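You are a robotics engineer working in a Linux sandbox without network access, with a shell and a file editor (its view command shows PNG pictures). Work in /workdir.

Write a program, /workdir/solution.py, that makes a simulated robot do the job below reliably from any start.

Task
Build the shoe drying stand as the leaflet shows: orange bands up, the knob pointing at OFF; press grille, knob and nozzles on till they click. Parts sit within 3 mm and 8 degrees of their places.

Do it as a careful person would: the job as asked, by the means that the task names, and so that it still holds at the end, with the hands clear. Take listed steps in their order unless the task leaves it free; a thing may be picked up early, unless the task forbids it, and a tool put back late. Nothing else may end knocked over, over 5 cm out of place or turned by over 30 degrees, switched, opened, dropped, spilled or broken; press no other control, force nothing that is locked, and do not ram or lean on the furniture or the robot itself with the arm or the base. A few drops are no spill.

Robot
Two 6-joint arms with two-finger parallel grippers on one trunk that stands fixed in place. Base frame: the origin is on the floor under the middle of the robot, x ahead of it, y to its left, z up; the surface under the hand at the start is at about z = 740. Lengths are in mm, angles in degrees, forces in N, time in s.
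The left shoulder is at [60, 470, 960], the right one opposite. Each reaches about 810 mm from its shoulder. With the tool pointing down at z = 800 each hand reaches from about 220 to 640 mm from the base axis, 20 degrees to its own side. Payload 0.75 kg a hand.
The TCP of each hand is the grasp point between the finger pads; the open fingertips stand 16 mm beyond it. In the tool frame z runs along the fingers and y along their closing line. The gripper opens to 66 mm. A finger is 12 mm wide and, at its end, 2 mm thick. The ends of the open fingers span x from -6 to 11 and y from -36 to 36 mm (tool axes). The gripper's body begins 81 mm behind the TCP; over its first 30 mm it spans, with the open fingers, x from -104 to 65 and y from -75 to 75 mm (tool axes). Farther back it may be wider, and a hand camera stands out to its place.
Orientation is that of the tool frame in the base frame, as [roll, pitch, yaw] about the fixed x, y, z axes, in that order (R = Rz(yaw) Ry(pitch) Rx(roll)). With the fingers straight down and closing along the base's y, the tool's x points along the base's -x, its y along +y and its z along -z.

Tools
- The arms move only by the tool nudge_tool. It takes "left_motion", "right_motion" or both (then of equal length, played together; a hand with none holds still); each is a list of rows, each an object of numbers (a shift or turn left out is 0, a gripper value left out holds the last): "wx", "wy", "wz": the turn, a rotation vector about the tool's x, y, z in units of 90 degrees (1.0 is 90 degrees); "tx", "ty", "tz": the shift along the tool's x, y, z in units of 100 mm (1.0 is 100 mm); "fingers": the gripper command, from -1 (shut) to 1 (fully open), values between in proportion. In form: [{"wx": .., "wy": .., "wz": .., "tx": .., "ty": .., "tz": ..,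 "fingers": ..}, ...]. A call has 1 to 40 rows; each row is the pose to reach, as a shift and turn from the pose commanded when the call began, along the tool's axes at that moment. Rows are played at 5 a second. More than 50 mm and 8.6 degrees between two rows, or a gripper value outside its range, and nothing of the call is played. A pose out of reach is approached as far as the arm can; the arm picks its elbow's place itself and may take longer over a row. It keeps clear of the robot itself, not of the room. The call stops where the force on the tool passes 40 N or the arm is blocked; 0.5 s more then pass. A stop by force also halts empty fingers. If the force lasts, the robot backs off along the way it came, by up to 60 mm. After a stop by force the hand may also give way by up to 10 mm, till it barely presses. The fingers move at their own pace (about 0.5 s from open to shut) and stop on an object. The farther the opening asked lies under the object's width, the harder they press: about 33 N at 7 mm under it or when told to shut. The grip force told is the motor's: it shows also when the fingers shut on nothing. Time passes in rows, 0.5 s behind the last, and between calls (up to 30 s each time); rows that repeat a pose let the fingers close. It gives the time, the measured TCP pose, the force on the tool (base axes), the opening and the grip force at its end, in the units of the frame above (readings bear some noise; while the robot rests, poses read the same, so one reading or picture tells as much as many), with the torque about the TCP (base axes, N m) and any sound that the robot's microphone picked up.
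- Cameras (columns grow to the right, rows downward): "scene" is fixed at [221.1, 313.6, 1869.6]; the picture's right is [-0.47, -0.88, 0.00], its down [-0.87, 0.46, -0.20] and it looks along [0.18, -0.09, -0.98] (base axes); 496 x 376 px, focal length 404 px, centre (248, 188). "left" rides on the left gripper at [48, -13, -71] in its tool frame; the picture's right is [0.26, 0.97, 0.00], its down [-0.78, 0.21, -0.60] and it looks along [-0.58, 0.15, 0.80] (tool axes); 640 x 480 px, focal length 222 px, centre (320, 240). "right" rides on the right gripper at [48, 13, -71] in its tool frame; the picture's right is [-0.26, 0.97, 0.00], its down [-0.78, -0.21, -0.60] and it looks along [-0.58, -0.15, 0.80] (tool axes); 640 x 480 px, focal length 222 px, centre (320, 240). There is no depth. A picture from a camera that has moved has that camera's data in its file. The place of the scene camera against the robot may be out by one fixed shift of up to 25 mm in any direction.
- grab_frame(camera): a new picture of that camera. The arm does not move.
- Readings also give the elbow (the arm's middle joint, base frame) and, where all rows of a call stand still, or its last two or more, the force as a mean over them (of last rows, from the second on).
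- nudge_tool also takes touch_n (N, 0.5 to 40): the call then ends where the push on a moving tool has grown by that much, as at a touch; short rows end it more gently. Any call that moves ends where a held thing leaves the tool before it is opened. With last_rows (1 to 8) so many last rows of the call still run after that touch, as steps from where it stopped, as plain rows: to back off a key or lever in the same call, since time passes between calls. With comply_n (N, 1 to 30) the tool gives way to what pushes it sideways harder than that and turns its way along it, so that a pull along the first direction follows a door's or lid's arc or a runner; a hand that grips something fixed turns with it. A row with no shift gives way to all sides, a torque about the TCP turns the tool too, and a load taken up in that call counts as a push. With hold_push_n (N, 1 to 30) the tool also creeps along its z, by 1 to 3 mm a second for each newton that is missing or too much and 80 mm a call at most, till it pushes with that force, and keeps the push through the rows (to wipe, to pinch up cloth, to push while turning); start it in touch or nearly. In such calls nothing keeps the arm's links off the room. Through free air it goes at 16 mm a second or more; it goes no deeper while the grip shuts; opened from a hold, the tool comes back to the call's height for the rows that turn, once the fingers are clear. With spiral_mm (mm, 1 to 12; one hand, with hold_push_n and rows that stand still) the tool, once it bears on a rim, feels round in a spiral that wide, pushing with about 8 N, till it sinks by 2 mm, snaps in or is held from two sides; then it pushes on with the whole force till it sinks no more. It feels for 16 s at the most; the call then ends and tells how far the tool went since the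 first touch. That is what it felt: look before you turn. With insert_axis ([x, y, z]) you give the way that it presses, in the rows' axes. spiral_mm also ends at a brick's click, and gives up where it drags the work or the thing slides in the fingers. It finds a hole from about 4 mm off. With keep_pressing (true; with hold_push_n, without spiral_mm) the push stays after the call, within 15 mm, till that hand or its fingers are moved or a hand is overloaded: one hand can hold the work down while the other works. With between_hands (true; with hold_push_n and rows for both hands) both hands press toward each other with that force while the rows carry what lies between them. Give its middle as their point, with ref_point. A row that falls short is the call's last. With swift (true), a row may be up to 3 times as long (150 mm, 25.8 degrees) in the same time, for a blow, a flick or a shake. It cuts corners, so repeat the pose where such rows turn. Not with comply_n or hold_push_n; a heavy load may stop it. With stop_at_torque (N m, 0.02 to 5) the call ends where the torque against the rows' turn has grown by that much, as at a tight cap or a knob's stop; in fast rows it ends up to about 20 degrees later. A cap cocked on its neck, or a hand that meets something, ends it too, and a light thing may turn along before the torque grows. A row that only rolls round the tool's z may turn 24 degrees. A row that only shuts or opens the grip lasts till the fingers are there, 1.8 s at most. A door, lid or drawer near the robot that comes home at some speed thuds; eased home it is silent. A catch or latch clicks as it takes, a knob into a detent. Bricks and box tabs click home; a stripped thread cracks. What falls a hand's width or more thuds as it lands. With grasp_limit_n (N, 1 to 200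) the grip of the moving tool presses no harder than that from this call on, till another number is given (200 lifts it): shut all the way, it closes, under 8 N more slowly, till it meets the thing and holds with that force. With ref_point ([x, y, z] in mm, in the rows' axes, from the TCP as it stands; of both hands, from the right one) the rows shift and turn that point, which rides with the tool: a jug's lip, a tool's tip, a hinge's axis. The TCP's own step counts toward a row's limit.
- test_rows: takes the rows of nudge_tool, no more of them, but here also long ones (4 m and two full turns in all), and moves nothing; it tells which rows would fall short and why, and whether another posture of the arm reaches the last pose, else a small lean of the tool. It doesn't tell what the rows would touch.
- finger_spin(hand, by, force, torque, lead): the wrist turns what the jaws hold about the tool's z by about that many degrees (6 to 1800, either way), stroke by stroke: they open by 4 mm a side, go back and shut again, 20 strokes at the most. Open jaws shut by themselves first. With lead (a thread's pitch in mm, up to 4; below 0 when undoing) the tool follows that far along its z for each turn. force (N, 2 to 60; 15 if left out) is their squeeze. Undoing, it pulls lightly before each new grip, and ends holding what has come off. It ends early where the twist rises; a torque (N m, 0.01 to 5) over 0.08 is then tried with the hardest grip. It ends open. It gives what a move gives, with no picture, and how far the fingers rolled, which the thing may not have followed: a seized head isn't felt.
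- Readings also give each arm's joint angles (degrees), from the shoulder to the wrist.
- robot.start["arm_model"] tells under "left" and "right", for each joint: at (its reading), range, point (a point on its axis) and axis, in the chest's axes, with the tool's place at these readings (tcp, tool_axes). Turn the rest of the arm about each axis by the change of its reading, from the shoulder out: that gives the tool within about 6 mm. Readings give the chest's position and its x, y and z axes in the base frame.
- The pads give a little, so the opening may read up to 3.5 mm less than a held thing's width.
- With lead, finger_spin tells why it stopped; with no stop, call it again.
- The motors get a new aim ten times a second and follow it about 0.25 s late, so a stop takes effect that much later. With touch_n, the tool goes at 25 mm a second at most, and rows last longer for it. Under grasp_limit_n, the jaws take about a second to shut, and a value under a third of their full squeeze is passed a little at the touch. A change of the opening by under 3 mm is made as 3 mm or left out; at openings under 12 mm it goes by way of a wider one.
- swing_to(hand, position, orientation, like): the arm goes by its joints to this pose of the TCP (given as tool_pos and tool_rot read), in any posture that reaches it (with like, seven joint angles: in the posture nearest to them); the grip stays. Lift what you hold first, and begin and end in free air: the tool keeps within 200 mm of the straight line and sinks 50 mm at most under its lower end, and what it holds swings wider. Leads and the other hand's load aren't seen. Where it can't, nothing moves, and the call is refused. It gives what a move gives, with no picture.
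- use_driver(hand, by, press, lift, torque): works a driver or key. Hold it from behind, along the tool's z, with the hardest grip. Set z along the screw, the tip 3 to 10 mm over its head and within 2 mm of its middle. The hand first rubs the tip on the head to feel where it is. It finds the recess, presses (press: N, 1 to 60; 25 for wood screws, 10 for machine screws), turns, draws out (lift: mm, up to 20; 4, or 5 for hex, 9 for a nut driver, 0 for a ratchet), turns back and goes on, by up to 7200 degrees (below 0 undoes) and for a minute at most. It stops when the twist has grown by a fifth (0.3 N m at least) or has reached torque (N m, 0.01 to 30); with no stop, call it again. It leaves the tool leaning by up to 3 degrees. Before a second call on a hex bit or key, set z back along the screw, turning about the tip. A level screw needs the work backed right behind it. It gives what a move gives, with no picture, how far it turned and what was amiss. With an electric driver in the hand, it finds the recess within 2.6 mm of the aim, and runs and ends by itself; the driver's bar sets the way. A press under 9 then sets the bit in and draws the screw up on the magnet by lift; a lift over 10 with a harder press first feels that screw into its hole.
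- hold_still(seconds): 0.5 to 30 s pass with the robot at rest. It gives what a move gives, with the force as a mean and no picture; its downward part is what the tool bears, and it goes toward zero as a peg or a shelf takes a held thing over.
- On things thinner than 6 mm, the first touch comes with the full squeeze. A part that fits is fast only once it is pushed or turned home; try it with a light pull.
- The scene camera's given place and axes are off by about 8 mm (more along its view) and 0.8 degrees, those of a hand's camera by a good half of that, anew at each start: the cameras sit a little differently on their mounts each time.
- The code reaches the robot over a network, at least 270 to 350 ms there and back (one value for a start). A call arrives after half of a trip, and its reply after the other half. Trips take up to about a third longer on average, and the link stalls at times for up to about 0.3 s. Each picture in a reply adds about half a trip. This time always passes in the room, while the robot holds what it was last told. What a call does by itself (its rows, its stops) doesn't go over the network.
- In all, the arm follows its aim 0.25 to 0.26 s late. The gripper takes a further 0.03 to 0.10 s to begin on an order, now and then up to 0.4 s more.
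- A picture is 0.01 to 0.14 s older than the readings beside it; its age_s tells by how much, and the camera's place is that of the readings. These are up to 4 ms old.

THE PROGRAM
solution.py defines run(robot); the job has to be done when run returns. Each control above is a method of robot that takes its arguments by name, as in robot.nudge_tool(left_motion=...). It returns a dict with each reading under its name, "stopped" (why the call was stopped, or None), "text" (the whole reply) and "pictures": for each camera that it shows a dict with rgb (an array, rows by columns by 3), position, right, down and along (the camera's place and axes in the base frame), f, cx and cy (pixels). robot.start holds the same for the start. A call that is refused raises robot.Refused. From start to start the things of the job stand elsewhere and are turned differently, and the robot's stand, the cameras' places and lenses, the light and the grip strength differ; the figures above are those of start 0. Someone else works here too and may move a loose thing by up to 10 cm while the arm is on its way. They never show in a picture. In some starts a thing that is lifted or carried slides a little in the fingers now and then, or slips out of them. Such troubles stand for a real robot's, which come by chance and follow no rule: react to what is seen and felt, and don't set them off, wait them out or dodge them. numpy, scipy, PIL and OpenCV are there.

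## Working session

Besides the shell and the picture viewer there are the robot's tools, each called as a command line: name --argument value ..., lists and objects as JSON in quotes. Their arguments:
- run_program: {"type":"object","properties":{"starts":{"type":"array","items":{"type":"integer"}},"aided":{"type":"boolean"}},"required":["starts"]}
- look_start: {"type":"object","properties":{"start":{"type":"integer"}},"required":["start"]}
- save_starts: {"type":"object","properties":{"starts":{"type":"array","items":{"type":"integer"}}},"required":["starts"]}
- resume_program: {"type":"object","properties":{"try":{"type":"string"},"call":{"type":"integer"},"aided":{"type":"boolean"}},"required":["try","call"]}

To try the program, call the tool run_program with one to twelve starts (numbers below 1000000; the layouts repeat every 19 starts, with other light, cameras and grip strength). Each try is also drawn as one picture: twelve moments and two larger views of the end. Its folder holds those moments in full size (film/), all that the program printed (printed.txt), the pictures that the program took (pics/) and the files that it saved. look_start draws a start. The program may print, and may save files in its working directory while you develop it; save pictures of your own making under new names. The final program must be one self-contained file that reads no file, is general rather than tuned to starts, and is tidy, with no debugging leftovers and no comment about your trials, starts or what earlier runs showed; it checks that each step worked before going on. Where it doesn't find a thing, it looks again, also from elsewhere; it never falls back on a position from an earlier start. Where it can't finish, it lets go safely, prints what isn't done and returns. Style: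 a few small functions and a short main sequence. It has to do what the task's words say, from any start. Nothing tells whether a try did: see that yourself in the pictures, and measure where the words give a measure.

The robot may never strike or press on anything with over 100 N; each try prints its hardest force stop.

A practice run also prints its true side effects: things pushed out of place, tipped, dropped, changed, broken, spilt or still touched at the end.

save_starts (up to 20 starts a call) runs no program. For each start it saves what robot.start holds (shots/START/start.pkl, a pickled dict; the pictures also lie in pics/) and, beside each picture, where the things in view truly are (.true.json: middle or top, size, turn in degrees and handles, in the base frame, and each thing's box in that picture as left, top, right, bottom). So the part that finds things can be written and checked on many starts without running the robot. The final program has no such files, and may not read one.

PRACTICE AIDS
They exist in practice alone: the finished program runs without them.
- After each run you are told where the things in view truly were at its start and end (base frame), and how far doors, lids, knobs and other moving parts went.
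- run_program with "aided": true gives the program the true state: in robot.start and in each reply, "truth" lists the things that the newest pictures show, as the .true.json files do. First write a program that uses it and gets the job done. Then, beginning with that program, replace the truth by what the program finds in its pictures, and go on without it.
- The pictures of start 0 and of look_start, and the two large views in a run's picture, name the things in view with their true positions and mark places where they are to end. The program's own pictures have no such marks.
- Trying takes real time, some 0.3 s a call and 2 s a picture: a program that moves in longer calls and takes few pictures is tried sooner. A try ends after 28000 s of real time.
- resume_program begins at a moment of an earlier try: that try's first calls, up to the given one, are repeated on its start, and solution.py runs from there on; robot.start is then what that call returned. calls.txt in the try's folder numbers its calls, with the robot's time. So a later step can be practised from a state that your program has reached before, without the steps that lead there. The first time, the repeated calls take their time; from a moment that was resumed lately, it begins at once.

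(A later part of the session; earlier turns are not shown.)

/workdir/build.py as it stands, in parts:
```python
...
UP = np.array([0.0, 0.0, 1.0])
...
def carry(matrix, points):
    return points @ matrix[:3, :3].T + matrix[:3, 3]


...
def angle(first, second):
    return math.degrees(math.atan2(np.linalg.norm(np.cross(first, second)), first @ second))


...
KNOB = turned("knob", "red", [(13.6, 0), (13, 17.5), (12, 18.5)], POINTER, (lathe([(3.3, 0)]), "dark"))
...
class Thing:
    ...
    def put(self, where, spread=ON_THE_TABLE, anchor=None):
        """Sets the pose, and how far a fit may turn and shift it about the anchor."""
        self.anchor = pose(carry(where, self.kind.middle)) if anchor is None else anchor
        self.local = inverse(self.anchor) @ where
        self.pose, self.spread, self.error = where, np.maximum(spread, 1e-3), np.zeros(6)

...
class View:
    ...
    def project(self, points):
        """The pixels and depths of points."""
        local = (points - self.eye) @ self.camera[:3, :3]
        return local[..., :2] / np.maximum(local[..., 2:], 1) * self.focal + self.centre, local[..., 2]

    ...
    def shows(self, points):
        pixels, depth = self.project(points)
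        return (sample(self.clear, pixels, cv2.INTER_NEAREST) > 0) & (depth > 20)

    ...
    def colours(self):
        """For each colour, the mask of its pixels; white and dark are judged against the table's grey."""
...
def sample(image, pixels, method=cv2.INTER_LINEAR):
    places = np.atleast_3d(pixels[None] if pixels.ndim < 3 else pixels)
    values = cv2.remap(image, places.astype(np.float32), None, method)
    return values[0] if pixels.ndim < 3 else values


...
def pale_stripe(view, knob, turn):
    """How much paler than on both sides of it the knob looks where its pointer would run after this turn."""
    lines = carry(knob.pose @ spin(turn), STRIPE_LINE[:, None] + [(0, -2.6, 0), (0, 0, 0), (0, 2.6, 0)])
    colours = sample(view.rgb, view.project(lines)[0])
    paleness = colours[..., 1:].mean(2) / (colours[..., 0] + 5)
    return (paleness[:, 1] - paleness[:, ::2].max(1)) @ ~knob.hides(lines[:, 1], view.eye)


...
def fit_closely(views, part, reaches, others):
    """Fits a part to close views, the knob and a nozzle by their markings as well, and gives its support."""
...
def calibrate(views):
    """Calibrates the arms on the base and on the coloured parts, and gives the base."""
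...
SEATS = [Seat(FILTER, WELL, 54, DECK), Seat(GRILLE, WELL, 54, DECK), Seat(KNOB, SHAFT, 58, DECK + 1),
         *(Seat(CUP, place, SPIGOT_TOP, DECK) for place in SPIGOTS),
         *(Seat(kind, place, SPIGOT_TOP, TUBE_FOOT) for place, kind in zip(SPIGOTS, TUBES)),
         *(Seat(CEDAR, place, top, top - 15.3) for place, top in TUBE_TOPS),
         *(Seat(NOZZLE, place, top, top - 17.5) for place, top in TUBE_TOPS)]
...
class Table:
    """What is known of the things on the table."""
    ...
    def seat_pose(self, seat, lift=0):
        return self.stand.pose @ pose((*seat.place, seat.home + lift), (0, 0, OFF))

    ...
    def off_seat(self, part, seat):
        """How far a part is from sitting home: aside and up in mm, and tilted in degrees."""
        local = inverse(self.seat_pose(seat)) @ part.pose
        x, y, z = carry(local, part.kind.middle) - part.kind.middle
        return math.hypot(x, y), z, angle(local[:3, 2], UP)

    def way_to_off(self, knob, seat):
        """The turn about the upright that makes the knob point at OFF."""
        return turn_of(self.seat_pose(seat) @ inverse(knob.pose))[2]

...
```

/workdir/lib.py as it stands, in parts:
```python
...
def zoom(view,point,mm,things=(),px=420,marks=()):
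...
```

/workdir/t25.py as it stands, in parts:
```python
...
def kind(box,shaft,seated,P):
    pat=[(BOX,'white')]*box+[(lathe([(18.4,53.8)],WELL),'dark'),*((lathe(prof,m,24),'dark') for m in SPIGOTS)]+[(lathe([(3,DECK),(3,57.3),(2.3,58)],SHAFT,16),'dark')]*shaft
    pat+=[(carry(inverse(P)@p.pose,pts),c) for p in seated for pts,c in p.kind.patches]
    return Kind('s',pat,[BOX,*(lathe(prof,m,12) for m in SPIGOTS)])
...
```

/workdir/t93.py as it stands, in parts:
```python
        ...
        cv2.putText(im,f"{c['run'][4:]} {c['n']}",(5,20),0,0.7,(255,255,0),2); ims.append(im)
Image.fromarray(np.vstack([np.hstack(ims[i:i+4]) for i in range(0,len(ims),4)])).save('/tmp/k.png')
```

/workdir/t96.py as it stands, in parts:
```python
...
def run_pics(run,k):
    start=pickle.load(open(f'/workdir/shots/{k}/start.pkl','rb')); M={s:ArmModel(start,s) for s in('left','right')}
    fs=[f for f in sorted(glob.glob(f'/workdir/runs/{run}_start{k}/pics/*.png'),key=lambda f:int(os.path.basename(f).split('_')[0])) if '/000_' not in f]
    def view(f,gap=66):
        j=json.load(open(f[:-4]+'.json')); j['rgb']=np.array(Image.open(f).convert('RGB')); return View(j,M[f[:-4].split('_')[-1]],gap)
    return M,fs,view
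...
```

```bash
cd /workdir; cat > t98.py <<'E'
from t96 import *
out=[]
for k in sys.argv[2:]:
    M,fs,view=run_pics(sys.argv[1],k); V=[view(f) for f in fs[:22]]; stand=calibrate(V); del V
    t=Table.__new__(Table); t.stand=stand; seat=SEATS[2]; ks=[]; best={}
    for f in fs[22:]:
        v=view(f,43); n=int(os.path.basename(f).split('_')[0]); knob=Thing(KNOB,t.seat_pose(seat)); top=carry(knob.pose,np.array([0,0,18.]))
        for i in (0,11,12,13,14):
            s=SEATS[i]; p=Thing(s.kind,t.seat_pose(s)); tp=carry(p.pose,2*s.kind.middle)
            if 75<math.dist(v.eye,tp)<230 and v.shows(tp[None])[0]:
                p.put(p.pose,(2,2,2,2,2,2)); sc=fit_closely([v],p,(4,3,2),[stand])
                if sc>0.45: best[i]=(n,sc,t.off_seat(p,s))
        if math.dist(v.eye,top)>260 or not v.shows(top[None])[0] or angle(v.eye-top,UP)>62: continue
        knob.put(knob.pose,(1,1,5,2,2,1)); s=fit_closely([v],knob,(4,3,2),[stand])
        if s>0.45 and pale_stripe(v,knob,0)>2.5: ks.append((n,-t.way_to_off(knob,seat)))
    print(k,'knob %.1f (n=%d, last pic %d: %.1f)'%(np.median([o[1] for o in ks]),len(ks),*ks[-1]),'| last seen home:',' '.join('%s@%d up%.1f'%(SEATS[i].kind.name[:3],b[0],b[2][1]) for i,b in sorted(best.items())),flush=True)
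E
(python t98.py 039 132 133 134 135 136 137 > /tmp/a.txt 2>&1 &); sleep 2; python t98.py 039 138 139 140 141 142 143 > /tmp/b.txt 2>&1; sleep 20; cat /tmp/a.txt /tmp/b.txt | cut -c1-250
```

```text
132 knob -0.6 (n=7, last pic 461: 0.9) | last seen home: fil@85 up-0.2 ced@328 up0.8 ced@349 up1.6 ced@381 up-0.2 ced@401 up0.7
133 knob 0.1 (n=5, last pic 234: -0.5) | last seen home: fil@93 up0.6 ced@305 up-0.1 ced@343 up-0.2 ced@419 up0.3 ced@428 up0.0
134 knob -0.3 (n=7, last pic 401: 0.9) | last seen home: fil@86 up0.3 ced@410 up-0.3 ced@430 up0.2 ced@430 up1.3 ced@455 up0.1
135 knob 1.7 (n=9, last pic 471: 2.2) | last seen home: fil@87 up0.4 ced@316 up-0.4 ced@334 up-0.0 ced@367 up0.4 ced@400 up1.4
136 knob 0.3 (n=9, last pic 484: -0.6) | last seen home: fil@85 up0.9 ced@346 up-0.2 ced@367 up0.0 ced@367 up0.2 ced@401 up1.0
137 knob -1.7 (n=9, last pic 510: -4.0) | last seen home: fil@94 up0.9 ced@382 up0.3 ced@400 up-0.4 ced@480 up-0.2 ced@502 up0.2
138 knob 0.1 (n=9, last pic 354: -0.3) | last seen home: fil@85 up0.7 ced@352 up0.7 ced@372 up0.1 ced@493 up-0.5 ced@504 up-0.5
139 knob -1.2 (n=8, last pic 597: -1.3) | last seen home: fil@85 up-0.4 ced@377 up-0.2 ced@469 up-0.1 ced@530 up0.3 ced@490 up0.8
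140 knob -0.0 (n=4, last pic 529: 0.0) | last seen home: fil@85 up0.3 ced@403 up0.0 ced@405 up-0.2 ced@462 up-0.3 ced@462 up0.5
141 knob 2.2 (n=10, last pic 617: 1.1) | last seen home: fil@172 up0.3 ced@448 up0.6 ced@467 up0.9 ced@549 up-0.4 ced@574 up0.3
142 knob 0.2 (n=6, last pic 527: 2.0) | last seen home: fil@100 up0.2 ced@386 up0.0 ced@403 up0.2 ced@423 up1.2 ced@456 up1.7
143 knob -0.4 (n=9, last pic 492: 1.4) | last seen home: fil@85 up0.5 ced@422 up-1.0 ced@422 up-0.6 ced@545 up0.5
```

View /workdir/runs/039_start139/film.png

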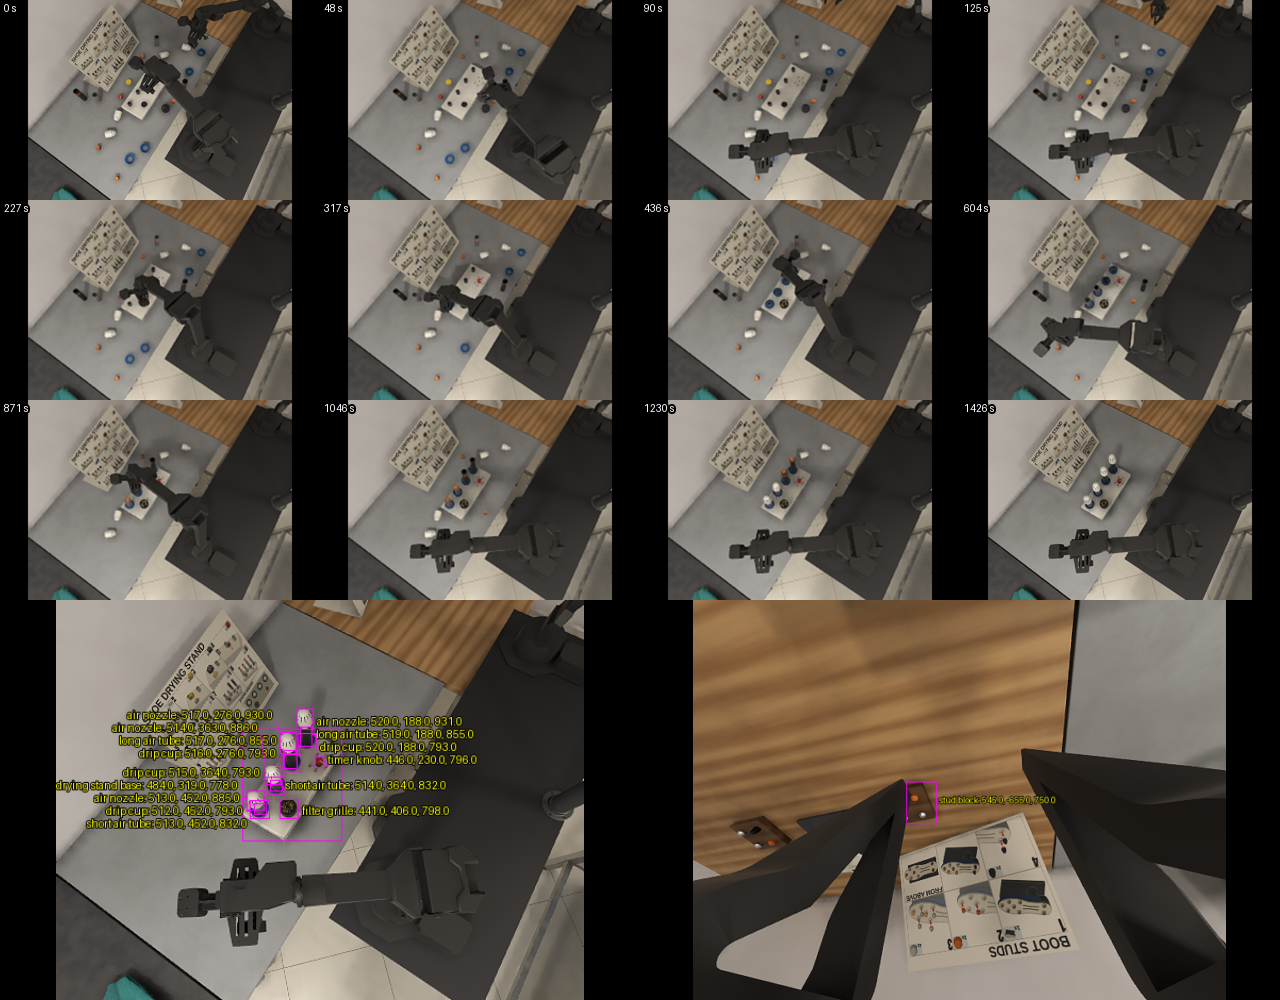

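```bash
cd /workdir && cat > t99.py <<'E'
from t96 import *
M,fs,view=run_pics('039',143); V=[view(f) for f in fs[:22]]; stand=calibrate(V); del V
t=Table.__new__(Table); t.stand=stand; ims=[]
for i in (11,12,13,14):
    s=SEATS[i]; p=Thing(s.kind,t.seat_pose(s)); tp=carry(p.pose,2*s.kind.middle); row=[]
    for f in fs[22:]:
        n=int(os.path.basename(f).split('_')[0])
        if n<380: continue
        v=view(f,43)
        if 75<math.dist(v.eye,tp)<300 and v.shows(tp[None])[0] and sample(v.colours['orange'],v.project(tp[None])[0])[0]>100:
            im=zoom(v,tp-10*UP,55,[],px=260); cv2.putText(im,f'seat{i} {n}',(5,20),0,0.6,(255,255,0),2); row.append(im)
    row=row[:1]+row[-3:] if len(row)>4 else row
    ims.append(np.hstack(row+[np.zeros((260,260,3),np.uint8)]*(4-len(row))))
Image.fromarray(np.vstack(ims)).save('/tmp/k.png')
E
python t99.py; ls runs/039_start139/pics/*.png | xargs -n1 basename | sed 's/.png//' | tr '\n' ' ' | cut -c600-2200; python - <<'E'
from PIL import Image
import glob
fs=sorted(glob.glob('/workdir/runs/039_start139/film/*.png'))[8:11]
ims=[Image.open(f).convert('RGB') for f in fs]; w,h=ims[0].size
S=Image.new('RGB',(w*3,h))
for i,m in enumerate(ims): S.paste(m,(i*w,0))
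S.save('/tmp/k2.png')
E
```

```text
t 258_left 260_left 262_left 276_left 278_left 280_left 283_left 285_left 287_left 289_left 291_left 293_left 296_left 298_left 300_left 303_right 305_right 308_right 310_right 312_right 314_right 316_right 318_right 320_right 322_right 326_left 328_left 332_left 341_left 344_left 346_left 350_left 359_left 361_left 363_left 368_left 377_left 379_left 381_left 386_left 395_left 397_left 399_left 405_left 407_left 410_left 412_left 414_left 416_left 418_left 420_left 422_left 424_left 426_left 428_left 432_right 434_right 436_right 438_right 440_right 442_right 444_right 446_right 448_right 450_right 454_left 456_left 460_left 469_left 471_left 473_left 481_left 490_left 493_left 495_left 499_left 511_left 513_left 515_left 519_left 530_left 534_right 537_right 544_right 548_right 551_left 553_left 558_left 561_left 572_left 575_right 577_right 583_right 587_right 591_left 593_left 597_left 599_left 610_left 
```

View /tmp/k.png

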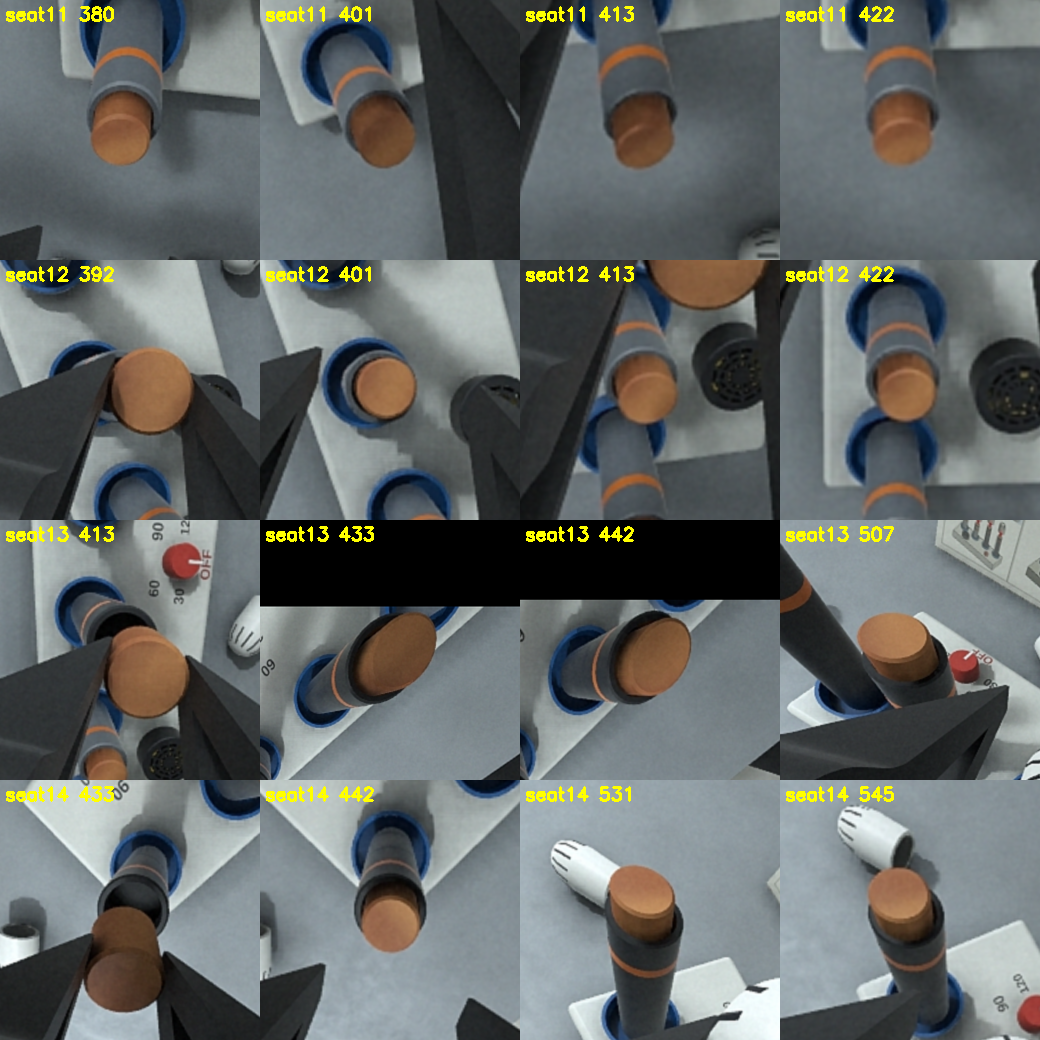

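View /tmp/k2.png

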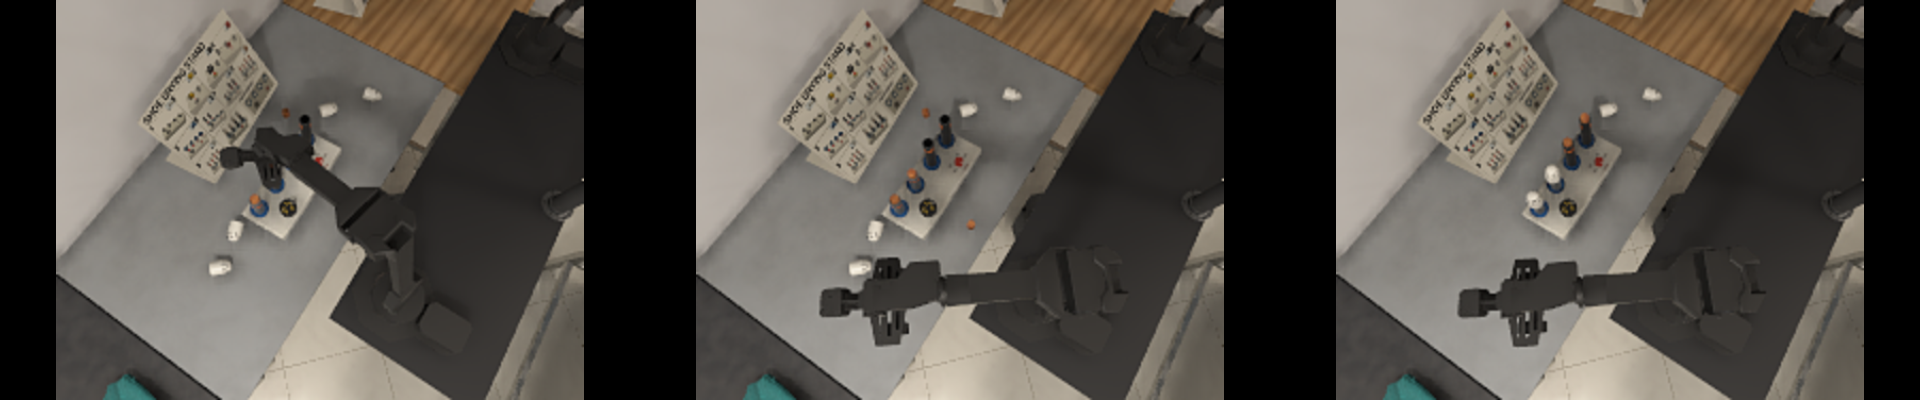

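```bash
cd /workdir && python - <<'E'
from PIL import Image, ImageDraw
import glob,json
D='/workdir/runs/039_start139/pics/'
fs=[glob.glob(D+'%03d_*.png'%n)[0] for n in (258,260,262,285,287,289,326,328,332)]
S=Image.new('RGB',(480*3,360*3))
for i,f in enumerate(fs):
    m=Image.open(f).convert('RGB').resize((480,360)); ImageDraw.Draw(m).text((5,5),f.split('/')[-1],fill=(255,255,0)); S.paste(m,(i%3*480,i//3*360))
S.save('/tmp/k.png')
E
sed -n 205,240p runs/039_start139/calls.txt | awk '{printf "%s:%s:%s ", $1,$2,substr($4,1,5)}'
```

```text
205:524.8:grab_ 206:527.0:nudge 207:527.3:grab_ 208:529.6:nudge 209:530.8:nudge 210:535.5:nudge 211:535.8:grab_ 212:538.6:nudge 213:541.1:nudge 214:544.1:nudge 215:546.4:nudge 216:548.8:nudge 217:550.2:nudge 218:551.5:nudge 219:553.5:nudge 220:553.8:grab_ 221:561.2:nudge 222:561.6:grab_ 223:563.8:nudge 224:564.1:grab_ 225:566.4:nudge 226:567.6:nudge 227:568.8:nudge 228:570.0:nudge 229:571.3:nudge 230:573.8:nudge 231:575.3:nudge 232:577.9:nudge 233:579.0:swing 234:580.2:nudge 235:581.2:nudge 236:588.3:nudge 237:588.7:grab_ 238:591.5:nudge 239:591.8:grab_ 240:598.9:nudge 
```

View /tmp/k.png

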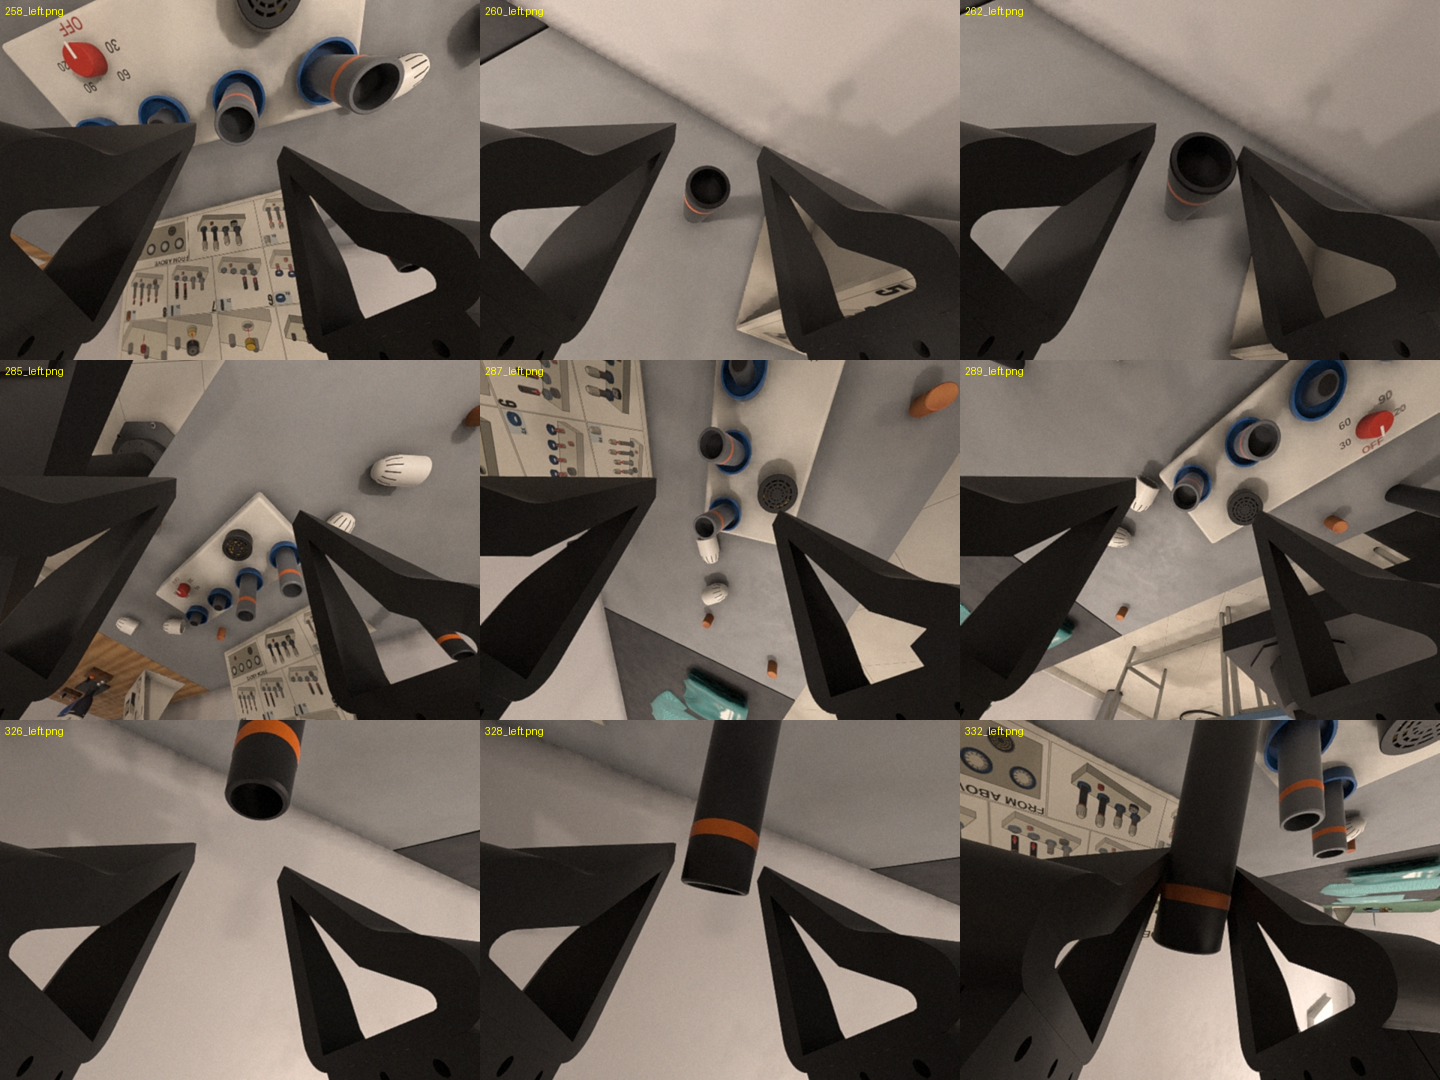

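```bash
cd /workdir && cmp solution.py final_v2.py && echo same && wc -l solution.py && python -m py_compile solution.py && grep -nE "open\(|pickle|truth|imwrite|np\.save|np\.load" solution.py; sed -n 1,60p solution.py; ls
```

```text
same
1687 solution.py
"""Builds the shoe drying stand.

The arms first look the table over and calibrate themselves on what they see. Then each part is
picked, measured in the hand, led onto its seat, pressed home and checked in a new picture.
Lengths are in mm; poses are 4 x 4 matrices in the robot's base frame.
"""
import math
from contextlib import suppress
from copy import copy
from functools import cached_property, lru_cache, partial
from itertools import product
from typing import NamedTuple
from weakref import WeakSet

import cv2
import numpy as np
from scipy import ndimage
from scipy.optimize import linear_sum_assignment
from scipy.spatial import ConvexHull
from scipy.spatial.transform import Rotation

TABLE = 740.0
UP = np.array([0.0, 0.0, 1.0])


class Trouble(Exception):
    """A step did not work out."""


SETBACKS = Trouble, ValueError, cv2.error  # the last two come from pictures or poses that the geometry cannot digest


# ---------------------------------------------------------------- poses

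def pose(place=(0, 0, 0), turn=(0, 0, 0)):
    """The pose at a place, turned by a rotation vector in degrees."""
    matrix = np.eye(4)
    matrix[:3, :3] = cv2.Rodrigues(np.radians(np.array(turn, float)))[0]
    matrix[:3, 3] = place
    return matrix


def spin(degrees):
    return pose(turn=(0, 0, degrees))


def inverse(matrix):
    return np.linalg.inv(matrix)


def carry(matrix, points):
    return points @ matrix[:3, :3].T + matrix[:3, 3]


def turn_of(matrix):
    return Rotation.from_matrix(matrix[:3, :3]).as_rotvec(degrees=True)


def turned_by(first, second):
    return np.linalg.norm(turn_of(inverse(first) @ second))
__pycache__
ba.py
ba2.py
ba3.py
build.py
cal0.pkl
cal15.pkl
dev
ed.py
ed1.py
ed10.py
ed11.py
ed12.py
ed13.py
ed14.py
ed2.py
ed3.py
ed4.py
ed5.py
ed6.py
ed7.py
ed8.py
ed9.py
final_v1.py
final_v2.py
fr.py
fv.py
geom.pkl
gripview.py
keep_016.py
keep_020.py
keep_022.py
kin.py
km.py
km2.py
knobs
lib.py
mem_replay.py
mk.sh
mkfinal.py
mkworld.py
o1.txt
o2.txt
ortho.py
ov.py
pics
rep.py
rep2.py
replay_final.py
runs
shots
solution.py
src
src_013
src_016
src_020
src_021
src_022
src_023
src_024
src_025
src_026
src_027
src_027b
src_030
src_031
src_032
src_034
src_038
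src_pre021
start0
sub.py
survey_test.py
t1.py
t10.py
t11.py
t12.py
t13.py
t14.py
t15.py
t16.py
t17.py
t18.py
t19.py
t2.py
t20.py
t21.py
t22.py
t23.py
t24.py
t25.py
t26.py
t27.py
t28.py
t29.py
t3.py
t30.py
t31.py
t32.py
t33.py
t34.py
t35.py
t36.py
t37.py
t38.py
t39.py
t4.py
t40.py
t41.py
t42.py
t43.py
t44.py
t45.py
t46.py
t47.py
t48.py
t49.py
t5.py
t50.py
t51.py
t52.py
t53.py
t54.py
t55.py
t56.py
t57.py
t58.py
t59.py
t6.py
t60.py
t61.py
t62.py
t63.py
t64.py
t65.py
t66.py
t67.py
t68.py
t7.py
t70.py
t71.py
t72.py
t73.py
t74.py
t75.py
t76.py
t77.py
t78.py
t79.py
t8.py
t80.py
t81.py
t82.py
t83.py
t84.py
t85.py
t86.py
t9.py
t90.py
t91.py
t92.py
t93.py
t94.py
t95.py
t96.py
t97.py
t98.py
t99.py
t_align.py
tidy1.py
tools.py
truecal.pkl
v
worlds
```

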